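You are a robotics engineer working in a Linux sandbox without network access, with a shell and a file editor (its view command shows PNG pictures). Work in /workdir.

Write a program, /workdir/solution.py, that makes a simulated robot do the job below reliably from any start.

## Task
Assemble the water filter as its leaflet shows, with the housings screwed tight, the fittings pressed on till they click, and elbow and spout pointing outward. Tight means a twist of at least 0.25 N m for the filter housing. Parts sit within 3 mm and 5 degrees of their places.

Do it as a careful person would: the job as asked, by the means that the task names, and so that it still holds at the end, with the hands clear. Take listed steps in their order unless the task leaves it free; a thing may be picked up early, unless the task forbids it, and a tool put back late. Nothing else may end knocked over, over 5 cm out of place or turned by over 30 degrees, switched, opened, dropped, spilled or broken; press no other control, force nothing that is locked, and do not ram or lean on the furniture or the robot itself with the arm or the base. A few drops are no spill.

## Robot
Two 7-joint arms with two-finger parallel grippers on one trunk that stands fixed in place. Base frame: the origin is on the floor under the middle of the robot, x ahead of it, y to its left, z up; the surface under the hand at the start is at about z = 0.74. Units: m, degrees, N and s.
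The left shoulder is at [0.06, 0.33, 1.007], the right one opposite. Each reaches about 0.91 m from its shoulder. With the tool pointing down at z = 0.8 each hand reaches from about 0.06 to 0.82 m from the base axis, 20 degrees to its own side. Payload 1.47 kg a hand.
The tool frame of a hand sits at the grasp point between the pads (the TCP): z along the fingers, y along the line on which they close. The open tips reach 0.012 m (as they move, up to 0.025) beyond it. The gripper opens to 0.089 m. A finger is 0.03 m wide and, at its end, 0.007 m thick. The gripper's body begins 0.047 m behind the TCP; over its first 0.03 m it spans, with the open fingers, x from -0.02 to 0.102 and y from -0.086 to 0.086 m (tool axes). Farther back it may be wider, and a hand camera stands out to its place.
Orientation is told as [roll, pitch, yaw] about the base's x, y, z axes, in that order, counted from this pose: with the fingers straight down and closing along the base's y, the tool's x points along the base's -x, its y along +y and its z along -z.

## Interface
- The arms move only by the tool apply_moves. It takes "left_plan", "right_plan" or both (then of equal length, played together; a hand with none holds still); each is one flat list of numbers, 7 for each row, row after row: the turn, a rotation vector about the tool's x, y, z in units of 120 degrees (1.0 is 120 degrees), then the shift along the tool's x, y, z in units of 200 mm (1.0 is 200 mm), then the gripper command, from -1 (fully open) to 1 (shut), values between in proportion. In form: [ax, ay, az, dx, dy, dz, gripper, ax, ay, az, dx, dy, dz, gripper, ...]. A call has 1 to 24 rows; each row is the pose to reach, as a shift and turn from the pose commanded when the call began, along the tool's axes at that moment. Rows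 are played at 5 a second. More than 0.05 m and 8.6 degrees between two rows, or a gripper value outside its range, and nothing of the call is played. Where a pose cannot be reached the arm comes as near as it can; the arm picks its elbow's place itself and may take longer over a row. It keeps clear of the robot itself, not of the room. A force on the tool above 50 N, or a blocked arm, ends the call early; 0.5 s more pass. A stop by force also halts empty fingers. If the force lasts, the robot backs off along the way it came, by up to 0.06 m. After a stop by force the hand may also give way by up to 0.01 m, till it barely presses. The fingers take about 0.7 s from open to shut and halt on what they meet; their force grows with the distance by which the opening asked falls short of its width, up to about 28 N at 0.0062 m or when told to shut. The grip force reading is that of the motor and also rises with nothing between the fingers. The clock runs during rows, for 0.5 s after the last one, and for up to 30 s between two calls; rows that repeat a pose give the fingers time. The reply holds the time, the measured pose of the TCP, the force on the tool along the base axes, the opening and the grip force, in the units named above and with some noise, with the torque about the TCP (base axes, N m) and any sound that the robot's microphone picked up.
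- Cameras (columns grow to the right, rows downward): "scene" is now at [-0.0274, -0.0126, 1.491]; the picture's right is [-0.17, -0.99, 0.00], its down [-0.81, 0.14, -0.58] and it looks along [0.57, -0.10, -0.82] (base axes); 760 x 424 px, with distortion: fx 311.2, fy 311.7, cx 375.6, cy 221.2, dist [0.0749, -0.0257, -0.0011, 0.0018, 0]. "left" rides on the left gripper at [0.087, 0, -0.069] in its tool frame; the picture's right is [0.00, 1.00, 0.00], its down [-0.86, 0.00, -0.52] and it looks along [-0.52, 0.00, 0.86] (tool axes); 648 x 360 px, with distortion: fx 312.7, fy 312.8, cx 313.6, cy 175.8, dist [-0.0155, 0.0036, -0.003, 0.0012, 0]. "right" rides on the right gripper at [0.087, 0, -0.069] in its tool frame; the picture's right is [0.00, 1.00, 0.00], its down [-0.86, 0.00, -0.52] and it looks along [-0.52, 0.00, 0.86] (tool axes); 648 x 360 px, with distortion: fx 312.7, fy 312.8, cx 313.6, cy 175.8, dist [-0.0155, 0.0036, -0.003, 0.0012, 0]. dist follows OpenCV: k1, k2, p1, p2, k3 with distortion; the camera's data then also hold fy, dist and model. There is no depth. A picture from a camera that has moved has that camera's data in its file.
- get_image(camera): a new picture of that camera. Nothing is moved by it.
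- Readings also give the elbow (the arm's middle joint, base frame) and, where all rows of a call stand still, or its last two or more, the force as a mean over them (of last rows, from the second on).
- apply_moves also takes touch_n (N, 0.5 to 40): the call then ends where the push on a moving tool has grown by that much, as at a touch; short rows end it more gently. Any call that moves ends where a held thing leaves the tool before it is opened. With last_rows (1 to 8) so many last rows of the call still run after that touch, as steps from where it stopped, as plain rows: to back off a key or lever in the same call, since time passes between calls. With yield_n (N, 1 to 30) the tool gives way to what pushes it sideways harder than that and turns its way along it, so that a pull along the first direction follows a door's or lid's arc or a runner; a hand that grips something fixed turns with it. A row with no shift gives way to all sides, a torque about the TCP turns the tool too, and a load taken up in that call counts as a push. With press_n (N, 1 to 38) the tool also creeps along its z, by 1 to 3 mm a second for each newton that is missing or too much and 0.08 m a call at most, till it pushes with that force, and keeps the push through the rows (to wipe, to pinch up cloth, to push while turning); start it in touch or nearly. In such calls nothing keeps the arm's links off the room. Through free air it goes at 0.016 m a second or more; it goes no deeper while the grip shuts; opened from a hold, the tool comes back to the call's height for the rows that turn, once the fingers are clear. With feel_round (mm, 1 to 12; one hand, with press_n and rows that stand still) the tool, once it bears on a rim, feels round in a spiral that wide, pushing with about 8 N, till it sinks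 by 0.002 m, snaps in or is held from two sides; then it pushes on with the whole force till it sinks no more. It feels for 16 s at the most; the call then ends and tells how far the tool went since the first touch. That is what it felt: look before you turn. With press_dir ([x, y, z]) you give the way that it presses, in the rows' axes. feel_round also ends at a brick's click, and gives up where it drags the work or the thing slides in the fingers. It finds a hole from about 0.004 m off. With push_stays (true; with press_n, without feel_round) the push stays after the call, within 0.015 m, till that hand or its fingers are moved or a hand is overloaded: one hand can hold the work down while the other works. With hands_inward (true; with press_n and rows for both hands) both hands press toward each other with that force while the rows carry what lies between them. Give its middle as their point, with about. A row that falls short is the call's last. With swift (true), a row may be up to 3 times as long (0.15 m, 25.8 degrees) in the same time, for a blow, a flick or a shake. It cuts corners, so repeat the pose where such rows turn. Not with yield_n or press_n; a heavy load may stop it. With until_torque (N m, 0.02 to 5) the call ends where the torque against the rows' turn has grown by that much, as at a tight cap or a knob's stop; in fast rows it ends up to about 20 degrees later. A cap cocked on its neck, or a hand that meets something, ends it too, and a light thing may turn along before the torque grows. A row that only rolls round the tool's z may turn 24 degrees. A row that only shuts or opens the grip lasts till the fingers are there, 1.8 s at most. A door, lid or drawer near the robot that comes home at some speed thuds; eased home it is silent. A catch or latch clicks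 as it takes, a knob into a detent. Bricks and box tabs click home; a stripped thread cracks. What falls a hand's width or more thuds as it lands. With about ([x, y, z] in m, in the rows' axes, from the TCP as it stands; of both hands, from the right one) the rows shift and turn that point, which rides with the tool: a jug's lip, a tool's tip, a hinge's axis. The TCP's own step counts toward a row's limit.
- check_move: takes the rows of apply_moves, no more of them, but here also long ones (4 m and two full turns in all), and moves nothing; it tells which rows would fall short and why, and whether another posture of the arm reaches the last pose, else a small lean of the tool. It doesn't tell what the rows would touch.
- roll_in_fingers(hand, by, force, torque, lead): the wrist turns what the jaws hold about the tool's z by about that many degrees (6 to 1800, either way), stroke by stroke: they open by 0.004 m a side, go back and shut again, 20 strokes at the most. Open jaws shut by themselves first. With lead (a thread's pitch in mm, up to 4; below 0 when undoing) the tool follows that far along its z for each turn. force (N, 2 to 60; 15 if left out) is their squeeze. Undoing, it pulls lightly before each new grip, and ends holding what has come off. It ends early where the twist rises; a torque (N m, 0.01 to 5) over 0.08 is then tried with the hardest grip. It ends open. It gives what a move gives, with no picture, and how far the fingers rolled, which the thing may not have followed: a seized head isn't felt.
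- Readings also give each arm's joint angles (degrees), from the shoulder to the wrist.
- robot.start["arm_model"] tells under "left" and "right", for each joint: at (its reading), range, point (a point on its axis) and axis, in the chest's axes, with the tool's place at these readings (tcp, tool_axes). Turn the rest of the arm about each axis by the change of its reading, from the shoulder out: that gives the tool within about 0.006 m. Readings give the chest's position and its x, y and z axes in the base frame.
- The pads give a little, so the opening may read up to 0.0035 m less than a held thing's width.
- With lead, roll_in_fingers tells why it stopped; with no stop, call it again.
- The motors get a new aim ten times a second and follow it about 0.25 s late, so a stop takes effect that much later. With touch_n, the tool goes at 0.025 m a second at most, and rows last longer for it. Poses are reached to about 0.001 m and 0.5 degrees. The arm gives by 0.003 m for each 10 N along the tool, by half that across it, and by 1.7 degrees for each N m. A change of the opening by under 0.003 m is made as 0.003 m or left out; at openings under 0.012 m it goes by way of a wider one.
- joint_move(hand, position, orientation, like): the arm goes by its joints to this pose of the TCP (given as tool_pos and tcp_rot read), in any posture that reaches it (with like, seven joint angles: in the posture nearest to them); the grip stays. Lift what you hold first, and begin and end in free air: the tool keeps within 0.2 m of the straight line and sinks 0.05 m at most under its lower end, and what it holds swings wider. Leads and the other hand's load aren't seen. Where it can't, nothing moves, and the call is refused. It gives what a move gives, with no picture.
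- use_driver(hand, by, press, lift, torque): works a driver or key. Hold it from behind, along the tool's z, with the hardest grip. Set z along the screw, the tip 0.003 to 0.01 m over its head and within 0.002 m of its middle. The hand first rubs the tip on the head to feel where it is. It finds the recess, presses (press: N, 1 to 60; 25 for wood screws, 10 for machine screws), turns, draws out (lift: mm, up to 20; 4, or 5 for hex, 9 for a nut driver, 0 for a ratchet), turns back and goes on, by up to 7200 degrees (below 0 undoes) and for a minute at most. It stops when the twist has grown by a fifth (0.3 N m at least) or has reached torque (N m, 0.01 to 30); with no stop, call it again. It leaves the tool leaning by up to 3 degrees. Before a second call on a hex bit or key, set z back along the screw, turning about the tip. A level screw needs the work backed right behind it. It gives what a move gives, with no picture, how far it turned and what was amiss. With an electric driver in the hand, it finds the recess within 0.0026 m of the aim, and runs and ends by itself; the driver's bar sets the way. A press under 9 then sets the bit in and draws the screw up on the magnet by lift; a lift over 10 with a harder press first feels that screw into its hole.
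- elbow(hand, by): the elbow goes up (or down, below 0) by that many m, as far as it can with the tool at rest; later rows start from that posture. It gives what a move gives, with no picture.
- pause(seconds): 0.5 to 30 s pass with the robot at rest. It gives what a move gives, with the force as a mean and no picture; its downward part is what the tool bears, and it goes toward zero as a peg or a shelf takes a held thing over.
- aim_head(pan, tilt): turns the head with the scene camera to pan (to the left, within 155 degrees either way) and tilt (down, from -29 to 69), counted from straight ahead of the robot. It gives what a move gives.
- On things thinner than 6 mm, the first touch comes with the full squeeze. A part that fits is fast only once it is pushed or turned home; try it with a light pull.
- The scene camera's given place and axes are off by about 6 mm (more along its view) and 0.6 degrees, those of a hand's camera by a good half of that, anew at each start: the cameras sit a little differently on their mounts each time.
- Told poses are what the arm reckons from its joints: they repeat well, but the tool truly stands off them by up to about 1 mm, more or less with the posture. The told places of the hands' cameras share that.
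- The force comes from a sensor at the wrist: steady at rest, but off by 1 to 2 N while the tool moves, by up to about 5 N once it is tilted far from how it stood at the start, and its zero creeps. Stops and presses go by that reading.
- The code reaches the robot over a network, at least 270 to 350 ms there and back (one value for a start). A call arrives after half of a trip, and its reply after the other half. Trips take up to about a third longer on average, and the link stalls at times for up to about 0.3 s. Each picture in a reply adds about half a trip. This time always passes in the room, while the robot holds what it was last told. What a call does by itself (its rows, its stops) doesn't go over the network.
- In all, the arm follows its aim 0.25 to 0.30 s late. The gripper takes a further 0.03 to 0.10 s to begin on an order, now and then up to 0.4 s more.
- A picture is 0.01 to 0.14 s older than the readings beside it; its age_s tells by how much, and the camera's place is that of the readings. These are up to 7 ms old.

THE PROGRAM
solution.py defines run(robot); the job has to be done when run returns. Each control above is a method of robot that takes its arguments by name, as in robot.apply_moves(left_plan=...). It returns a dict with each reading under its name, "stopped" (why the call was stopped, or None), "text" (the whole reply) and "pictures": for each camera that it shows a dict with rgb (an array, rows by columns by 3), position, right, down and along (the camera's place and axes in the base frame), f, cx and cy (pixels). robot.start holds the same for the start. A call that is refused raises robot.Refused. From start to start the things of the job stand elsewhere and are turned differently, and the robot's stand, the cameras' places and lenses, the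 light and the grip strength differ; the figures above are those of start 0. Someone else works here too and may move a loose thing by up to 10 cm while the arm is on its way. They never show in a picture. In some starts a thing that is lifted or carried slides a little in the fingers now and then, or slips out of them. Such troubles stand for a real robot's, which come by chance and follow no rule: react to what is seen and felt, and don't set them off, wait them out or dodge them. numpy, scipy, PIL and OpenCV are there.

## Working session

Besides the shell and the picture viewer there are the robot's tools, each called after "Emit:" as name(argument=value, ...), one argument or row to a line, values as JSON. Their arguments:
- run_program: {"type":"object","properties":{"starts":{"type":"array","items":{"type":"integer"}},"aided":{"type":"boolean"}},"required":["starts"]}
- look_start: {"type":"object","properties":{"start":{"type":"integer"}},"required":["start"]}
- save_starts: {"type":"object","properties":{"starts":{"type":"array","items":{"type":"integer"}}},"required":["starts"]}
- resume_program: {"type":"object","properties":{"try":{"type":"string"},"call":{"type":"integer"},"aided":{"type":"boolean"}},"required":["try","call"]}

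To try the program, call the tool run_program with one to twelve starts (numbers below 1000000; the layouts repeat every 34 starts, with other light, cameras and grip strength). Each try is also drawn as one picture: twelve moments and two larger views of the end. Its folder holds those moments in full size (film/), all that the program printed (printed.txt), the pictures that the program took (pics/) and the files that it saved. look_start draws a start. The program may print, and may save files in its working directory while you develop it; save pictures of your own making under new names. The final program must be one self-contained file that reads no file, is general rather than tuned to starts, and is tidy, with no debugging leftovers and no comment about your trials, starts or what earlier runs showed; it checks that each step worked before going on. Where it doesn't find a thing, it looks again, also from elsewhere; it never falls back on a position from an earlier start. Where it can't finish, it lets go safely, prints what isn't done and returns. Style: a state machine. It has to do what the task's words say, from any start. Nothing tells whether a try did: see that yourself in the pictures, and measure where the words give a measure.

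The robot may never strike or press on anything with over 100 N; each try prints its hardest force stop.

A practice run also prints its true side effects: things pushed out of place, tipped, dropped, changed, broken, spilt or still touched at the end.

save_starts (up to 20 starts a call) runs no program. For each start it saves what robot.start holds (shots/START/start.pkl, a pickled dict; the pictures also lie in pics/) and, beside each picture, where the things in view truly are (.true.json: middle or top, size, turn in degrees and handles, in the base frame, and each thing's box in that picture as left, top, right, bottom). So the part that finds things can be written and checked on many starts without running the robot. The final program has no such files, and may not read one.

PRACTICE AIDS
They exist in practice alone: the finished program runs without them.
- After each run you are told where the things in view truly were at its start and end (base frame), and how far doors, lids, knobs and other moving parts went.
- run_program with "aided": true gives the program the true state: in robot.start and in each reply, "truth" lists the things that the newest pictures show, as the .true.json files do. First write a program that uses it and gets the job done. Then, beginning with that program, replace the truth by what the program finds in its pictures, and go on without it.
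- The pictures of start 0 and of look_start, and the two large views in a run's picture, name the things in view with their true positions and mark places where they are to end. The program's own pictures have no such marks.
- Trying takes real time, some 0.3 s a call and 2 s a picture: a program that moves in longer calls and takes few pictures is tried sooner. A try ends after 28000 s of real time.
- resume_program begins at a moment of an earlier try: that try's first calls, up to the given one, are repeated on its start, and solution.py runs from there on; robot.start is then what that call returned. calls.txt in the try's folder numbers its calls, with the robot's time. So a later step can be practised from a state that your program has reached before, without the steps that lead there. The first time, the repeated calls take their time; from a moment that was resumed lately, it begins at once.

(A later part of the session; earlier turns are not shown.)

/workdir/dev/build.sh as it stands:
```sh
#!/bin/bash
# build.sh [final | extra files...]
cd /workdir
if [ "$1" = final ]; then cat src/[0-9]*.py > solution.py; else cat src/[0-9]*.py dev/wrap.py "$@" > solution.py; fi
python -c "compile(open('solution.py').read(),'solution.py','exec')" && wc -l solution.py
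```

```bash
cd /workdir && cat src/70_* src/80_*
```

```text
# --------------------------------------------------------------------------------------------
# Driving the robot
# --------------------------------------------------------------------------------------------

class Mishap(Exception):
    """Something did not go as planned."""


def difference(a, b):
    """The distance and the angle between two poses."""
    return norm(a[:3, 3] - b[:3, 3]), norm(rotation_vector(a @ inverse(b)))


def within(a, b, distance, angle):
    return np.all(np.less(difference(a, b), (distance, angle)))


class Arm:
    """One arm with its gripper and its camera, and their latest readings."""

    def __init__(self, robot, side):
        self.robot, self.side, self.sign, self.other = robot, side, 1 if side == "left" else -1, None
        self.chain, self.camera = Chain(robot.start, side), Camera(robot.start["pictures"][side])
        self.parked = self.posture(shift(270, self.sign * 370, 1130) @ turn(Z, -self.sign * 70) @ TOOL_DOWN)
        self.opening, self.clicked = FULL_OPENING, False
        self.read(robot.start)

    def posture(self, tool):
        return self.chain.solve(tool[None])[0][0]

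    def read(self, reply):
        def reading(name):
            return np.array(reply.get(f"{self.side}_{name}", reply[f"{self.side}_contact_force"]), float)

        rotation = Rotation.from_euler("xyz", reading("tcp_rot"), degrees=True).as_matrix()
        self.pose = frame(rotation, 1000 * reading("tool_pos")) @ TOOL_DOWN
        self.joints, self.width = reading("joint angles"), 1000 * float(reading("grip_width"))
        self.force, self.torque = reading("mean force"), reading("wrist_torque")
        self.stopped = reply.get("stopped")
        self.clicked |= any(line.startswith("heard") and ("snap" in line or "click" in line)
                            for line in reply.get("text", "").splitlines())

    def call(self, control, **arguments):
        """Runs a control of the robot.  A stop that was not asked for is a mishap."""
        self.read(getattr(self.robot, control)(**arguments))
        if self.stopped and any(sign in self.stopped for sign in ("left the tool", "blocked", "its limit")):
            raise Mishap(self.stopped.split(": ")[-1].split(";")[0])

    def rest(self, seconds=0.5):
        self.call("pause", seconds=seconds)

    def look(self):
        self.rest()
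        view = View(self.camera, self.robot.get_image(camera=self.side)["pictures"][self.side], self.width)
        if self.camera.wood is not None:
            view.weigh_colours()
        return view

    def follow(self, poses, **options):
        """Plays rows through some tool poses.  False if it was stopped on the way."""
        origin = self.pose
        for first in range(0, len(poses), 24):
            steps = inverse(origin) @ np.array(poses[first:first + 24])
            grip = np.full(len(steps), np.clip(1 - 2 * self.opening / FULL_OPENING, -1, 1))
            rows = np.c_[rotation_vector(steps) / 120, steps[:, :3, 3] / 200, grip]
            self.call("apply_moves", **{f"{self.side}_plan": rows.ravel().tolist()}, **options)
            if self.stopped:
                return False
            origin = origin @ steps[-1]
        return True

    def move(self, goal):
        count = int(1 + np.max(np.divide(difference(goal, self.pose), (15, 5))))
        self.follow(blend(self.pose, goal, np.arange(1, count + 1) / count))

    def feel(self, goal, force, pace=5.0):
        """Goes straight to a pose and slows down before it.  False if it met something first."""
        length = max(difference(goal, self.pose)[0], 0.1)
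        left = np.r_[np.arange(0, 8, 1.6), np.arange(8, length, pace)]
        return self.follow(blend(self.pose, goal, 1 - left[left < length][::-1] / length), touch_n=force)

    def push_down(self, force, rows, **options):
        self.follow([self.pose] * rows, press_n=force, press_dir=(-self.pose[2, :3]).tolist(), **options)

    def unload(self, idle_force):
        """Gives way until the hand bears no more than it does in free air."""
        for _ in range(3):
            if norm(self.force - idle_force) > 4:
                self.follow([frame(origin=0.3 * (self.force - idle_force)) @ self.pose] * 2)

    def set_opening(self, opening):
        if opening != self.opening:
            self.opening = opening
            self.follow([self.pose])

    def swing_to(self, joints):
        """Goes to a posture along a straight line of the joints."""
        way = self.chain.forward(np.linspace(self.joints, joints, 2 + int(np.abs(joints - self.joints).max() / 2)))[0]
        orientation = Rotation.from_matrix((way[-1] @ TOOL_DOWN)[:3, :3]).as_euler("xyz", degrees=True)
        try:
            self.call("joint_move", hand=self.side, position=(way[-1, :3, 3] / 1000).tolist(),
                      orientation=orientation.tolist(), like=joints.tolist())
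        except self.robot.Refused:
            self.follow(way[1:])


# --------------------------------------------------------------------------------------------
# The state machine
# --------------------------------------------------------------------------------------------

# For the left arm: the point looked at, the camera's distance, its azimuth and its lean.
OVERVIEWS = [((600, 380), 470, 30, 36), ((570, 370), 440, 82, 33), ((440, 300), 440, 180, 33),
             ((590, 160), 440, -90, 33), ((700, 90), 440, -60, 27)]
MOST_MISHAPS, MOST_VIEWS = 40, 24
SCREW_OPENING, SNUG, TIGHT, TIGHT_ENOUGH = 68.0, 0.15, 0.45, 0.33


class Job:
    """Each state is a method that does one thing, checks it, and returns the next state.

    survey -> decide -> reach -> grasp -> carry -> align -> insert (-> press) -> release -> check
                 |  ^-------------------------------------------------------------------------'
                 |-> hunt, screw or replan, and back
                 '-> finish
    A mishap in any state leads through `recover` back to `decide`.
    """

    def __init__(self, robot):
        self.robot, self.arms = robot, [Arm(robot, side) for side in ("left", "right")]
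        self.arms[0].other, self.arms[1].other = self.arms[::-1]
        self.views = [View(arm.camera, robot.start["pictures"][arm.side], arm.width) for arm in self.arms]
        self.scene = self.foreman = self.task = None
        self.arm, self.way_out = self.arms[0], None  # the arm at work, and where it can draw back to
        self.in_hand, self.held_width, self.idle_force = None, 0.0, np.zeros(3)
        self.seated, self.secured = {}, set()  # the part of each step; those screwed or clicked on
        self.searched, self.rounds, self.mishaps = defaultdict(list), Counter(), 0

    def run(self, state):
        while state:
            try:
                state = state()
            except (Mishap, self.robot.Refused) as mishap:
                self.mishaps += 1
                print(f"While in '{state.__name__}': {mishap}")
                state = self.recover if self.mishaps < MOST_MISHAPS + 10 else None
        self.report()

    # ---- Helpers

    def is_seated(self, step):
        return step in self.seated and self.seated[step] in self.scene.mounted

    def is_done(self, step):
        return self.is_seated(step) and (step.kind not in ("housing", *FITTINGS) or self.seated[step] in self.secured)

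    def open_steps(self):
        """The steps of the earliest stage that is not complete."""
        steps = [step for step in STEPS if not self.is_done(step)]
        return [step for step in steps if step.stage == steps[0].stage]

    def travel(self, arm, joints):
        """Takes an arm to a posture by a free way, with the other arm parked."""
        if np.abs(arm.other.joints - arm.other.parked).max() > 25 and joints is not arm.parked:
            self.travel(arm.other, arm.other.parked)
        self.arm, self.way_out = arm, None
        spheres = hand_balls(round(arm.width))
        if self.scene.held and arm is self.task.arm:
            spheres = np.vstack([spheres, load_balls(self.scene.held.kind, self.in_hand)])
        planner = Planner(self.scene, arm)
        route = next((route for room in (35, 20, 8) if (route := planner.route(joints, spheres, room)) is not None), None)
        if route is None:
            raise Mishap(f"the {arm.side} arm has no free way")
        for posture in route:
            arm.swing_to(posture)

    def lose(self, body):
        self.scene.lose(body)
        self.searched[body.kind], self.views = [], []

    def next_lookout(self, kind):
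        """The next place at which to look for a missing thing: the hints, then all over the table."""
        middle, searched = self.scene.base.centre if self.scene.all_of("base") else (550, 0), self.searched[kind]
        sweep = grid((440, 660), middle[1] + np.arange(-480, 481, 240), [TABLE + 20])
        sweep = sweep[np.argsort(norm(sweep - searched[0]))] if searched else sweep
        places = [(hint, 70) for hint in self.scene.hints.get(kind, []) if len(searched) < 12] + [(place, 120) for place in sweep]
        return next((place for place, apart in places if all(norm((place - other)[:2]) > apart for other in searched)), None)

    def tool_at(self, height):
        """The tool pose that holds the part at a height over its goal."""
        return raised(self.task.goal, height) @ inverse(self.in_hand)

    def height(self):
        """How far the held part is over its goal."""
        return (self.arm.pose @ self.in_hand - self.task.goal)[2] @ (*self.task.body.middle, 1)

    def mind_grip(self):
        if self.arm.width < self.held_width - 4:
            raise Mishap(f"the {self.task.body.kind} slipped out of the fingers")

    # ---- Finding things

    def survey(self):
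        """Looks over the table with both hand cameras and builds the model of it."""
        for arm in self.arms:
            arm.other.swing_to(arm.other.parked)
            for (x, y), distance, azimuth, lean in OVERVIEWS:
                arm.swing_to(arm.posture(looking_at((x, arm.sign * y, TABLE), distance, arm.sign * azimuth, lean)))
                self.views.append(arm.look())
        cameras = [arm.camera for arm in self.arms]
        calibrate(cameras, self.views)
        for camera in cameras:
            find_wood(camera, self.views)
        for view in self.views:
            view.weigh_colours()
        self.scene = Scene(find_table(self.views))
        self.foreman = Foreman(self.scene, self.arms)
        self.scene.take_stock(self.views, [*FURNISHINGS, *TWO_ENDED])
        refine_mounts(cameras, self.views, [body for body in self.scene.bodies if body.kind != "leaflet"])
        self.scene.take_stock(self.views)
        return self.decide

    def hunt(self):
        """Looks for a missing thing at one more place, from several sides."""
        kind, target = next((kind, place) for kind in self.scene.missing() if (place := self.next_lookout(kind)) is not None)
        self.searched[kind].append(target)
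        arms = [self.task.arm.other] if self.scene.held else sorted(self.arms, key=lambda arm: span(arm, target))
        for _ in range(3):
            eyes = [view.eye for view in self.views if norm(view.eye - target) < 480]
            for arm in arms:
                move = Planner(self.scene, arm).best_view(target, 420 if kind in FURNISHINGS else 330, eyes)
                if np.isfinite(move.cost):
                    self.travel(arm, move.joints)
                    self.views = [*self.views[1 - MOST_VIEWS:], arm.look()]
                    break
        if self.views:
            self.scene.take_stock(self.views)
        return self.decide

    # ---- Choosing

    def adopt(self, step):
        """Counts a part as seated if it is seen at the seat of a step."""
        seat = self.foreman.seat(step)
        for body in self.scene.loose():
            if body.kind == step.kind and step.kind not in FITTINGS:
                offset, lean = body.centre - point_of(seat, body.middle), tilt(body.pose)
                sunk = THREAD_DEPTH * (step.kind == "housing")
                if norm(offset[:2]) < 3 and -3 - sunk < offset[2] < 2.5 and min(lean, 180 - lean if step.kind in TWO_ENDED else lean) < 4:
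                    self.scene.mount(body, raised(step.seat, np.clip(offset[2], -sunk, 0)))
                    self.seated[step] = body
                    return

    def decide(self):
        """Chooses what to do next."""
        if self.mishaps >= MOST_MISHAPS:
            return self.give_up
        if any(self.next_lookout(kind) is not None for kind in self.scene.missing()):
            return self.hunt
        if not self.scene.all_of("base"):
            return self.give_up
        if self.scene.held:
            return self.replan
        for step in self.open_steps():
            if not self.is_seated(step):
                self.adopt(step)
        steps = self.open_steps()
        if any(map(self.is_seated, steps)):
            return self.screw
        for step in sorted(steps, key=lambda step: -min(span(arm, self.foreman.seat(step)[:3, 3]) for arm in self.arms)):
            self.task = self.foreman.task_for(step)
            if self.task:
                return self.reach
        for kind in {step.kind for step in steps}.intersection(self.scene.missing()):
            if self.rounds[kind] < 2:
                self.rounds[kind] += 1
                self.searched[kind] = []
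                return self.hunt
        return self.give_up if steps else self.finish

    def replan(self):
        """Chooses anew how to place the held part."""
        grasp = self.task.plan.grasp._replace(tool=inverse(self.in_hand))
        task = self.foreman.task_with(self.task.arm, self.task.step, grasp)
        if task is None:
            return self.give_up
        self.task = task
        return self.carry

    # ---- Moving a part

    def reach(self):
        """Brings the hand over the part and makes sure that all is still as planned."""
        arm, body, plan = self.task.arm, self.task.body, self.task.plan
        arm.set_opening(plan.grasp.opening)
        self.travel(arm, plan.pick.joints)
        view, before = arm.look(), body.pose
        gone = [other for other in self.scene.vanished(view) if other is not body]
        gone += [] if self.scene.confirm(body, view) else [body]
        for other in gone:
            self.lose(other)
        if gone or not within(body.pose, before, 4, 5):
            raise Mishap(f"things near the {body.kind} are not where they were")
        self.task.plan = plan._replace(pick=plan.pick._replace(tool=body.pose @ inverse(before) @ plan.pick.tool))
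        return self.grasp

    def grasp(self):
        """Closes the fingers on the part and lifts it."""
        arm, body, plan = self.task.arm, self.task.body, self.task.plan
        self.way_out, self.views = backed(plan.pick.tool, HOVER), []
        self.foreman.barred.append(plan.pick.tool)
        arm.move(self.way_out)
        if not arm.feel(plan.pick.tool, 5):
            if not within(arm.pose, plan.pick.tool, 3, 3):
                raise Mishap(f"the hand met something on its way to the {body.kind}")
            arm.move(backed(arm.pose, 1))
        arm.set_opening(0)
        if abs(arm.width - plan.grasp.width) > 3.5:
            width = arm.width
            arm.set_opening(plan.grasp.opening)
            raise Mishap(f"the fingers closed to {width:.0f} mm on the {body.kind}")
        offset = (inverse(arm.pose) @ plan.pick.tool)[:3, 3] * (1, 0, 1)
        self.scene.held, self.held_width = body, arm.width
        self.in_hand, self.way_out = frame(origin=offset) @ inverse(plan.grasp.tool), raised(arm.pose, LIFT)
        if not arm.feel(self.way_out, 20):
            raise Mishap(f"the {body.kind} does not lift freely")
        self.mind_grip()
        self.foreman.barred.pop()
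        return self.carry

    def carry(self):
        self.travel(self.task.arm, self.task.plan.place.joints)
        self.mind_grip()
        return self.align

    def sight(self):
        """Looks at the held part and at its seat.  False if the seat is not there."""
        arm, task, scene = self.arm, self.task, self.scene
        view = arm.look()
        self.mind_grip()
        task.body.pose = arm.pose @ self.in_hand
        if not scene.sight_held(view, arm.pose @ shift(z=tip_depth(arm.width) - 8)):
            raise Mishap(f"the {task.body.kind} is not seen in the fingers as it was taken")
        self.in_hand = inverse(arm.pose) @ task.body.pose
        if task.step:
            base = scene.sight_base(view, task.step.seat, task.body)
            if base is None:
                self.lose(scene.base)
                raise Mishap("the base is not where it was")
            task.goal = base @ task.seat

    def align(self):
        """Lowers the part stop by stop, and by sight brings it exactly over its seat."""
        arm, task = self.arm, self.task
        self.way_out = arm.pose
        task.seat = inverse(self.scene.base.pose) @ task.goal
        for number, height in enumerate(task.stops):
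            if number and not arm.feel(self.tool_at(height), 5):
                raise Mishap(f"the {task.body.kind} met something over its seat")
            for _ in range(3):
                self.sight()
                if not within(self.tool_at(height), arm.pose, 12, 10):
                    raise Mishap(f"the {task.body.kind} has shifted in the fingers")
                settled = within(self.tool_at(height), arm.pose, 2.5, 2)
                arm.move(self.tool_at(height))
                if settled:
                    break
        return self.insert

    def insert(self):
        """Lowers the part until it bears, and feels for the way in if that is too soon."""
        arm, task = self.arm, self.task
        arm.rest()
        self.idle_force, arm.clicked = arm.force, False
        if arm.feel(self.tool_at(-3), 4, 1.6 if task.step else 5):
            arm.feel(self.tool_at(-9), 4)
        if self.height() > task.slack + 4 and task.step and task.body.kind != "ring":
            arm.push_down(10, 4, feel_round=4)
        self.mind_grip()
        if self.height() > task.slack + (4 if task.step else 8):
            raise Mishap(f"the {task.body.kind} stops {self.height():.0f} mm over its place")
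        return self.press if task.step and task.body.kind in FITTINGS else self.release

    def press(self):
        """Presses a fitting on until it clicks.  With no click heard, a light pull tells."""
        arm = self.arm
        for force in (18, 26, 34):
            if not arm.clicked:
                arm.push_down(force, 10)
        if not arm.clicked:
            arm.unload(self.idle_force)
            if arm.feel(raised(arm.pose, 6), 5):
                raise Mishap(f"the {self.task.body.kind} did not click on")
        self.secured.add(self.task.body)
        return self.release

    def release(self):
        """Lets go and draws back."""
        arm, task = self.arm, self.task
        arm.unload(self.idle_force)
        self.scene.held, task.body.pose = None, task.goal
        task.body.freedom = FLAT if abs(task.goal[2, 2]) > 0.99 else FREE
        if task.step:
            self.scene.mount(task.body, task.step.seat)
            self.seated[task.step] = task.body
        arm.set_opening(round(task.plan.grasp.width + LET_GO))
        self.way_out = backed(arm.pose, HOVER)
        arm.move(self.way_out)
        return self.check if task.step else self.decide

    def check(self):
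        """Looks whether the part sits at its seat."""
        body, view = self.task.body, self.arm.look()
        self.way_out = None
        self.scene.sight_base(view, self.task.step.seat, body)
        seat, body.freedom = body.pose, FREE
        if not (self.scene.confirm(body, view) and within(body.pose, seat, 4, 5)) and body not in self.secured:
            self.lose(body)
            raise Mishap(f"the {body.kind} is not seen at its seat")
        self.scene.mount(body, self.task.step.seat)
        return self.decide

    # ---- Screwing a housing tight

    def screw(self):
        """Turns a housing clockwise, stroke by stroke, until it resists with enough twist."""
        step = next(filter(self.is_seated, self.open_steps()))
        housing, self.views = self.seated[step], []
        strokes, arm = min(((Planner(self.scene, arm).best_strokes(housing), arm) for arm in self.arms
                            if span(arm, housing.centre) < 860), key=lambda pair: pair[0].cost, default=(NO_MOVE, None))
        if not np.isfinite(strokes.cost):
            return self.give_up
        start = inverse(housing.pose) @ strokes.tool
        start[:3, :3] = strokes.tool[:3, :3]
        start[:3, 3] = strokes.tool[:3, 3] - housing.pose[:3, 3]
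        arm.set_opening(SCREW_OPENING)
        self.travel(arm, arm.chain.descend(backed(strokes.tool, 40)[None], strokes.joints)[0][0])
        if self.scene.sight_base(arm.look(), step.seat) is None:
            self.lose(self.scene.base)
            raise Mishap("the base is not where it was")
        axis, turned, snug = frame(origin=housing.pose[:3, 3]), 0.0, False
        self.way_out = backed(axis @ start, 40)
        arm.move(self.way_out)
        if not arm.feel(axis @ start, 5) and not within(arm.pose, axis @ start, 3, 3):
            raise Mishap("the hand met something on its way to the housing")
        while housing not in self.secured:
            if turned > 2.2 * 360 * THREAD_DEPTH / THREAD_PITCH:
                self.lose(housing)
                raise Mishap("the housing turns without getting tight")
            arm.set_opening(0)
            if abs(arm.width - 56) > 3.5:
                arm.set_opening(SCREW_OPENING)
                self.lose(housing)
                raise Mishap("the housing is not between the fingers")
            before, idle_torque = arm.pose, arm.torque[2]
            angles = np.arange(2, min(strokes.angle, 48) + 1, 2) if snug else np.arange(7.5, strokes.angle + 1, 7.5)
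            room = max(0, axis[2, 3] - TABLE - step.seat[2, 3] + THREAD_DEPTH)
            screwing = shift(z=-np.minimum(THREAD_PITCH * angles / 360, room)) @ turn(Z, -angles)
            resisted = not arm.follow(axis @ screwing @ inverse(axis) @ before, until_torque=TIGHT if snug else SNUG)
            if snug and (resisted or arm.torque[2] - idle_torque > TIGHT_ENOUGH):
                self.secured.add(housing)
            motion, snug = arm.pose @ inverse(before), resisted
            angle = -heading(motion @ turn(Z, 90)) + 90
            turned += angle
            band = point_of(motion, point_of(axis, (0, 0, 105)))
            axis = shift(*band[:2], axis[2, 3] - min(THREAD_PITCH * angle / 360, room))
            arm.set_opening(SCREW_OPENING)
            if housing not in self.secured:
                arm.follow(axis @ turn(Z, np.linspace(-angle, 0, 2 + int(angle / 8))[1:]) @ start)
        self.scene.mount(housing, raised(step.seat, -THREAD_DEPTH))
        self.way_out = backed(arm.pose, 40)
        arm.move(self.way_out)
        self.scene.sight_base(arm.look(), step.seat)
        return self.decide

    # ---- Trouble, and the end

    def recover(self):
        """Gets the hand into free air after a mishap, and notes if it has lost its part."""
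        arm, held = self.arm, self.scene and self.scene.held
        arm.rest(1.5)
        if held and arm is self.task.arm and arm.width < self.held_width - 4:
            self.scene.held, held.pose = None, arm.pose @ self.in_hand
            self.lose(held)
            self.scene.hints[held.kind] = [np.r_[held.centre[:2], TABLE + 30]]
        if self.way_out is not None:
            way_out, self.way_out = self.way_out, None
            arm.move(way_out)
        return self.decide if self.scene else self.survey

    def give_up(self):
        """Sets a held part down gently where it is, and lets go."""
        if self.scene.held:
            arm, self.scene.held = self.task.arm, None
            arm.feel(raised(arm.pose, TABLE - arm.pose[2, 3]), 4)
            arm.set_opening(min(FULL_OPENING, arm.width + LET_GO))
            arm.move(backed(arm.pose, HOVER))
        return self.finish

    def finish(self):
        """Takes both hands clear of the work."""
        for arm in (self.arm, self.arm.other):
            if np.abs(arm.joints - arm.parked).max() > 25:
                self.travel(arm, arm.parked)

    def report(self):
        undone = [f"{step.kind} (stage {step.stage})" for step in STEPS if not self.is_done(step)]
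        print("Not done: " + ", ".join(undone) if undone else "The filter is assembled.")


def run(robot):
    job = Job(robot)
    job.run(job.survey)
```

```bash
cd /workdir && cat dev/wrap.py dev/t3.py dev/load.py; ls runs | tail -20
```

```text
# ======== development wrapper (not part of the final program) ========
import pickle, time, io, os, sys, traceback, base64, zlib
np.set_printoptions(precision=1, suppress=True, linewidth=200)
DEV = dict(calls=0, t=0.0, log=[], snaps=[], pics=0, truth=None)
class Spy:
    def __init__(s, robot): s.r = robot; s.start = robot.start; s.Refused = robot.Refused; s.note('start', {}, robot.start)
    def note(s, n, kw, r):
        DEV['t'] = r.get('time_s', DEV['t'])
        if r.get('truth') is not None and n == 'get_image': DEV['truth'] = r['truth']
        q = dict(r)
        if q.get('pictures'): q['pictures'] = {k: dict(p, rgb=cv2.imencode('.png', np.ascontiguousarray(p['rgb']), [cv2.IMWRITE_PNG_COMPRESSION, 1])[1]) for k, p in q['pictures'].items() if k != 'scene'}
        DEV['log'].append((n, kw, q))
        extra = [l[:150] for l in r.get('text', '').split('\n') if n not in ('get_image', 'start') and not l.startswith(('left_', 'right_', 'chest', 'head', 'time', 'left joints', 'right joints', 'stops so', 'truth', 'hardest'))]
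        if extra: print('     !', DEV['calls'], n, {k: v for k, v in kw.items() if 'plan' not in k and k not in ('like', 'position', 'orientation', 'press_dir')}, [e.split('; the commanded')[0] for e in extra])
    def __getattr__(s, n):
        f = getattr(s.r, n)
        def g(**kw):
            try: r = f(**kw)
            except s.Refused as e:
                DEV['log'].append((n, kw, str(e))); print('     ! REFUSED', n, e); raise
            DEV['calls'] += 1; s.note(n, kw, r); return r
        return g
class _P(pickle.Pickler):
    def persistent_id(s, o):
        if isinstance(o, Spy): return ('robot',)
        if isinstance(o, View): return ('view', o.number, o.side, o.opening, o.camera)
        if isinstance(o, Step): return ('step', STEPS.index(o))
        if isinstance(o, Body): return None
        if isinstance(o, np.ndarray) and o.size > 200:
            for k, v in SKINS.items():
                if o is v: return ('skin', k)
            if o.shape == (360, 648): return ('none',)
        if isinstance(o, list):
            for k, v in SHAPES.items():
                if o is v: return ('shape', k)
        if isinstance(o, type) and o.__module__ == Job.__module__ and o.__name__ in globals(): return ('class', o.__name__)
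def snap(job):
    b = io.BytesIO(); _P(b, 2).dump(job); return b.getvalue()
def unsnap(data, robot, log=None):
    class U(pickle.Unpickler):
        def persistent_load(s, p):
            if p[0] == 'robot': return robot
            if p[0] == 'view': return ('VIEW',) + tuple(p[1:])
            if p[0] == 'step': return STEPS[p[1]]
            if p[0] == 'skin': return SKINS[p[1]]
            if p[0] == 'shape': return SHAPES[p[1]]
            if p[0] == 'class': return globals()[p[1]]
    job = U(io.BytesIO(data)).load()
    pics = job.lenses
    for arm in job.arms: arm.camera.maps = Camera(dict(pics[arm.side], rgb=np.zeros((360, 648, 3), np.uint8))).maps
    views, job.views = job.views, []
    if log is not None:
        for _, number, side, opening, camera in views:
            p = dict(log[number][2]['pictures'][side]); p['rgb'] = cv2.imdecode(p['rgb'], 1)
            v = View(camera, p, opening); v.number, v.side = number, side
            if camera.wood is not None: v.weigh_colours()
            job.views.append(v)
    return job
def _patch(owner, name):
    def deco(w):
        old = getattr(owner, name) if owner else globals()[name]
        @functools.wraps(old)
        def new(*a, **k): return w(old, *a, **k)
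        setattr(owner, name, new) if owner else globals().__setitem__(name, new)
    return deco
@_patch(Arm, 'look')
def _(old, arm):
    v = old(arm); v.number, v.side = len(DEV['log']) - 1, arm.side; return v
def _state(name):
    @_patch(Job, name)
    def _(old, job):
        DEV['snaps'].append((name, DEV['calls'], len(DEV['log']), snap(job))); t = time.process_time()
        a, k = job.arm, job.task
        if name in ('reach', 'carry') and (name == 'reach' or k.plan.pick is None):
            print('== %s %s %s cost %.1f lean %s/%.0f w%.0f at %s tilt %.0f' % (k.arm.side, k.body.kind, 'step %d' % STEPS.index(k.step) if k.step else 'ASIDE %s tilt %.0f' % (k.goal[:3, 3], tilt(k.goal)), k.plan.cost,
                  '%.0f' % (180 - tilt(k.plan.pick.tool)) if k.plan.pick else '-', 180 - tilt(k.plan.place.tool), k.plan.grasp.width, k.body.centre, tilt(k.body.pose)))
        extra = ''
        if name in ('press', 'release'): extra = 'height %.1f F %s' % (job.height(), a.force - job.idle_force)
        if name in ('carry', 'release'): extra += ' w %.1f' % a.width
        if name in ('hunt', 'give_up'): extra = 'missing %s' % job.scene.missing()
        print('%6.0f s call %d snap %d %s %s' % (DEV['t'], DEV['calls'], len(DEV['snaps']) - 1, name, extra))
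        try: return old(job)
        finally:
            if time.process_time() - t > 6: print('     cpu %.0f s' % (time.process_time() - t))
for _n in 'survey hunt decide replan reach grasp carry align insert press release check screw recover give_up finish'.split(): _state(_n)
LAST = {}
@_patch(None, 'fit_edges')
def _(old, body, *a, **k):
    before, c = body.pose, body.centre; s = old(body, *a, **k); LAST.update(support=s, before=before, after=body.pose, shift=body.centre - c); return s
@_patch(None, 'sighting')
def _(old, *a, **k):
    o = old(*a, **k); LAST['match'] = o.match; return o
def _true(body):
    names = {'base': 'base', 'knob': 'knob', 'gauge': 'gauge'}
    c = [t for t in DEV['truth'] or [] if body.kind in t['name'] and 'centre' in t and not (body.kind != 'plug' and 'plug' in t['name'])]
    if not c: return ''
    t = min(c, key=lambda t: norm(1000 * np.array(t['centre']) - body.centre))
    return 'truth-est %s tilt %s/%.0f' % (1000 * np.array(t['centre']) - body.centre, t['tilt'], tilt(body.pose))
@_patch(Scene, 'confirm')
def _(old, scene, body, view):
    r = old(scene, body, view)
    print('     confirm', body.kind, r, 'sup %.2f match %.2f' % (LAST['support'], LAST['match']), LAST['shift'], rotation_vector(LAST['after'] @ inverse(LAST['before'])), _true(body)); return r
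@_patch(Scene, 'sight_base')
def _(old, scene, view, seat, *but):
    r = old(scene, view, seat, *but)
    print('     base sup %.2f' % LAST['support'], ((LAST['after'] - LAST['before']) @ seat)[:3, 3], np.round(rotation_vector(LAST['after'] @ inverse(LAST['before'])), 2).tolist()); return r
@_patch(Scene, 'sight_held')
def _(old, scene, view, grip):
    r = old(scene, view, grip); R = grip[:3, :3]
    print('     held sup %.2f' % LAST['support'], 'tool', LAST['shift'] @ R, rotation_vector(LAST['after'] @ inverse(LAST['before'])) @ R, 'log', view.number, _true(scene.held)); return r
@_patch(Scene, 'find')
def _(old, scene, kind, views):
    r = old(scene, kind, views)
    if not r or DEV['snaps'][-1][0] != 'survey': print('     find', kind, r, scene.bodies[-1].centre if r else scene.hints[kind], _true(scene.bodies[-1]) if r else '')
    return r
@_patch(Arm, 'follow')
def _(old, arm, poses, **o):
    p = arm.pose; r = old(arm, poses, **o)
    if 'until_torque' in o or 'press_n' in o: print('     %s' % {k: v for k, v in o.items() if k != 'press_dir'}, 'turned %.0f' % (90 - heading(arm.pose @ inverse(p) @ turn(Z, 90))), 'moved', arm.pose[:3, 3] - p[:3, 3], 'F', arm.force, 'Tz %.2f' % arm.torque[2], 'w %.1f' % arm.width)
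    return r
@_patch(Planner, 'route')
def _(old, planner, goal, spheres, room):
    r = old(planner, goal, spheres, room)
    if r is None or len(r) > 1: print('     route room', room, None if r is None else len(r))
    return r
def run(robot):
    t0 = time.time(); spy = Spy(robot)
    try:
        if 'RESUME' in globals():
            name, data = RESUME; job = unsnap(zlib.decompress(base64.b64decode(data)), spy); DEV['calls'] = RESUME_CALL
            for arm in job.arms:
                if arm.side + '_tcp_rot' in robot.start: arm.read(robot.start)
        else:
            name, job = 'survey', Job(spy)
            job.lenses = {k: {a: b for a, b in p.items() if a != 'rgb'} for k, p in robot.start['pictures'].items()}
            for v, a in zip(job.views, job.arms): v.number, v.side = 0, a.side
        if 'TWEAK' in globals(): TWEAK(job)
        job.run(getattr(job, name))
    except Exception: traceback.print_exc(file=sys.stdout)
    finally:
        pickle.dump(DEV, open('dev.pkl', 'wb')); print('real %.0f s, sim %.0f s' % (time.time() - t0, DEV['t']), DEV['log'][-1][2].get('hardest press of base, trunk or arm so far') if isinstance(DEV['log'][-1][2], dict) else '')
# offline feasibility on the surveyed layouts
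exec(open('/workdir/dev/load.py').read())
class FakeRobot:
    def __init__(s,start): s.start=start
def load(f):
    s=pickle.load(open(f,'rb'))['start']; d=pickle.load(open(f[:-4]+'_ref.pkl','rb'))
    sc=Scene(d['table']); sc.bodies=[Body(k,p,freedom=fr) for k,p,fr in d['bodies']]
    arms=[Arm(FakeRobot(s),k) for k in ('left','right')]; arms[0].other,arms[1].other=arms[::-1]
    for a in arms: a.joints=a.parked
    return sc,arms
def diag(sc,arms,F,st):
    seat=F.seat(st); print('  DIAG',st.kind,'seat',seat[:3,3],[int(span(a,seat[:3,3])) for a in arms])
    G=grasps_of(st.kind)
    for a in arms:
        P=Planner(sc,a); d={}
        for g in G[::2][::max(1,len(G)//300)]:
            m=P.best_place(None,g,F.seat_goals(st),st.stops[0]-st.slack,a.joints)
            if np.isfinite(m.cost): k=(int(g.width),int(round(180-tilt(m.tool)))); d[k]=min(d.get(k,99),float(round(m.cost,1)))
        print('     place',a.side,d)
    for b in sc.loose():
      if b.kind==st.kind:
        print('    body',b.centre,'tilt %.0f'%tilt(b.pose),'covered',F.is_covered(b),[int(span(a,b.centre)) for a in arms],'near',[(o.kind,int(o.gap(b.centre))) for o in sc.bodies if o is not b and o.gap(b.centre)<70])
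        sp=np.eye(4)[None] if b.kind in SIDED else turn(Z,np.degrees(np.arctan2(b.pose[2,1],b.pose[2,0]))+np.arange(0,360,30))
        GG=G[::max(1,len(G)//400)|1]; T=(b.pose@sp)[None]@np.array([g.tool for g in GG])[:,None]; I=np.argwhere((T[...,2,2]<-0.4)&(np.abs(T[...,2,1])<0.55))
        for a in arms:
            c,j=Planner(sc,a).rate_picks(b,T[I[:,0],I[:,1]],np.array([GG[i].width for i in I[:,0]]),np.array([GG[i].opening for i in I[:,0]])); d={}
            for (i,_),cc in zip(I,c):
                if np.isfinite(cc): k=(int(GG[i].width),int(round(180-tilt(GG[i].tool)))); d[k]=min(d.get(k,99),float(round(cc,1)))
            print('      pick',a.side,d)
def dry(sc,arms):
    F=Foreman(sc,arms); out=[]; todo=list(STEPS)
    def go(a,q,load=None):
        if np.abs(a.other.joints-a.other.parked).max()>25 and q is not a.parked: go(a.other,a.other.parked)
        sp=hand_balls(40) if load is None else np.vstack([hand_balls(40),load])
        for room in (35,20,8):
            r=Planner(sc,a).route(q,sp,room)
            if r is not None: break
        if r is None: out.append('NOROUTE')
        elif room<35: out.append('room%d'%room)
        elif len(r)>1: out.append('+'*(len(r)-1))
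        a.joints=q
    while todo:
        t=time.time()
        st=max([s for s in todo if s.stage==todo[0].stage],key=lambda s:min(span(a,F.seat(s)[:3,3]) for a in arms))
        k=F.task_for(st)
        if not k:
            if os.environ.get('DIAG'): diag(sc,arms,F,st)
            out.append(st.kind[:4]+':XXX'); todo.remove(st); b=[b for b in sc.loose() if b.kind==st.kind][0]; sc.mount(b,st.seat); continue
        p=k.plan; txt='%s%s:%s%.1f/%d/%d'%('' if k.step else '>>',k.body.kind[:4],k.arm.side[0],p.cost,180-tilt(p.pick.tool),180-tilt(p.place.tool))
        dt=time.time()-t
        go(k.arm,p.pick.joints); k.arm.joints=k.arm.chain.descend(raised(p.pick.tool,LIFT)[None],p.pick.joints)[0][0]
        sc.held=k.body; go(k.arm,p.place.joints,load_balls(k.body.kind,inverse(p.grasp.tool))); sc.held=None
        k.arm.joints=k.arm.chain.descend(backed(p.place.tool,HOVER)[None],p.place.joints)[0][0]
        k.body.pose=k.goal
        if k.step:
            sc.mount(k.body,st.seat); todo.remove(st)
            if st.kind=='housing':
                s=min((Planner(sc,a).best_strokes(k.body) for a in arms),key=lambda s:s.cost)
                txt+='[%.1f/%d/%d]'%(s.cost,180-tilt(s.tool),s.angle) if s.angle else '[XXX]'
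        else: txt+='^%d'%tilt(k.goal)
        out.append(txt+('(%.0fs)'%dt if dt>4 else ''))
    return out
if __name__=='__main__' and sys.argv[0].endswith('t3.py'):
  for f in surveys()[int(sys.argv[1])::2]:
    if len(sys.argv)>2 and str(sid(f)) not in sys.argv[2:]: continue
    sc,arms=load(f); t0=time.time()
    print(sid(f),' '.join(dry(sc,arms)),'%.0fs'%(time.time()-t0),flush=True)
import glob,pickle,time,os,sys
import numpy as np
np.set_printoptions(precision=1,suppress=True,linewidth=170)
for _f in sorted(glob.glob('/workdir/src/[0-9]*.py')): exec(compile(open(_f).read(),_f,'exec'))
KIND={'filter base':'base','sealing ring':'ring','sediment cartridge':'sediment','carbon cartridge':'carbon','resin cartridge':'resin','cartridge plug':'plug','filter housing':'housing','inlet elbow':'elbow','pressure gauge':'gauge','flow knob':'knob','filter spout':'spout'}
def surveys(): return sorted(glob.glob('/workdir/runs/*/survey.pkl'),key=lambda f:int(f.split('start')[1].split('/')[0]))
def sid(f): return int(f.split('start')[1].split('/')[0])
def load_survey(f,cal=True):
    d=pickle.load(open(f,'rb')); s=d['start']
    cams={k:Camera(s['pictures'][k]) for k in ('left','right')}
    views=[View(cams[k],s['pictures'][k],1000*s[k+'_grip_width']) for k in cams]
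    views+=[View(cams[k],p['pictures'][k],1000*r[k+'_grip_width']) for k,r,p in d['views']]
    if cal:
        c=f[:-4]+'_cal.pkl'
        if not os.path.exists(c): calibrate(list(cams.values()),views); pickle.dump({k:v.errors for k,v in cams.items()},open(c,'wb'))
        for k,m in pickle.load(open(c,'rb')).items(): cams[k].errors=m
    return s,cams,views
def truth_bodies(truth):
    out=[]
    for t in truth:
        k=KIND.get(t['name'])
        if not k: continue
        b=Body(k,np.eye(4)); R=turn(Z,t['yaw'])@turn(Y,t['tilt'] if t['tilt']>8 else 0)
        b.pose=frame(origin=1000*np.array(t['centre']))@R@frame(origin=-b.middle); b.t=t; out.append(b)
    return out
def save_img(imgs,cols,name='/workdir/view/a.png',scale=1):
    imgs=[cv2.resize(np.ascontiguousarray(i),None,fx=scale,fy=scale,interpolation=cv2.INTER_AREA if scale<1 else cv2.INTER_LINEAR) if scale!=1 else i for i in imgs]
    h=max(i.shape[0] for i in imgs); w=max(i.shape[1] for i in imgs); rows=-(-len(imgs)//cols); M=np.zeros((rows*h,cols*w,3),np.uint8)
    for n,i in enumerate(imgs):
        if i.ndim==2: i=np.dstack([i]*3)
        M[n//cols*h:n//cols*h+i.shape[0],n%cols*w:n%cols*w+i.shape[1]]=np.clip(i,0,255)
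    cv2.imwrite(name,M[:,:,::-1])
def prep(f):
    s,cams,views=load_survey(f)
    for c in cams.values(): find_wood(c,views)
    for v in views: v.weigh_colours()
    return s,cams,views
def draw(view,bodies,img=None,sc=1):
    img=cv2.resize(view.rgb,None,fx=sc,fy=sc,interpolation=cv2.INTER_CUBIC) if img is None else img
    for b in bodies:
        eye=point_of(inverse(b.pose),view.eye)
        P=moved(b.pose,np.vstack([outline(s,eye,3)[0] for s in b.solids]))
        keep=~b.hides(view.eye,P)&~view.fingers.hides(view.eye,P)
        for u in (view.project(P[keep])+0.5)*sc-0.5:
            if abs(u).max()<5000: cv2.circle(img,(int(round(u[0])),int(round(u[1]))),1 if sc>2 else 0,(255,0,255),-1)
    return img
def crops(views,centre,reach,bodies=(),n=6,size=160):
    c=[]
    for v in views:
        u=v.project(centre[None])[0]
        if v.shows(u,5) and not v.fingers.hides(v.eye,centre[None])[0]: c.append((norm(centre-v.eye),v,u))
    out=[]
    for d,v,u in sorted(c,key=lambda c:c[0])[:n]:
        k=size/(2.4*reach*312/d); M=np.array([[k,0,size/2-k*u[0]],[0,k,size/2-k*u[1]]])
        im=cv2.warpAffine(v.rgb,M,(size,size),flags=cv2.INTER_CUBIC)
        for b in bodies:
            eye=point_of(inverse(b.pose),v.eye); P=moved(b.pose,np.vstack([outline(s,eye,b.reach/7)[0] for s in b.solids])); P=P[~b.hides(v.eye,P)]
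            for w in v.project(P)*k+M[:,2]:
                if abs(w).max()<5000: cv2.circle(im,(int(round(w[0])),int(round(w[1]))),1,(255,0,255),-1)
        out.append(im)
    return out+[np.zeros((size,size,3),np.uint8)]*(n-len(out))
008_start31
008_start65
009_start65
010_start31
011_start31
012_start31
013_start31
014_start65
015_start34
015_start35
015_start36
015_start37
015_start38
015_start39
015_start40
015_start41
015_start42
015_start43
015_start44
015_start45
```

```bash
cd /workdir && dev/build.sh && python -m pyflakes solution.py 2>/dev/null | head
```

```text
2313 solution.py
```

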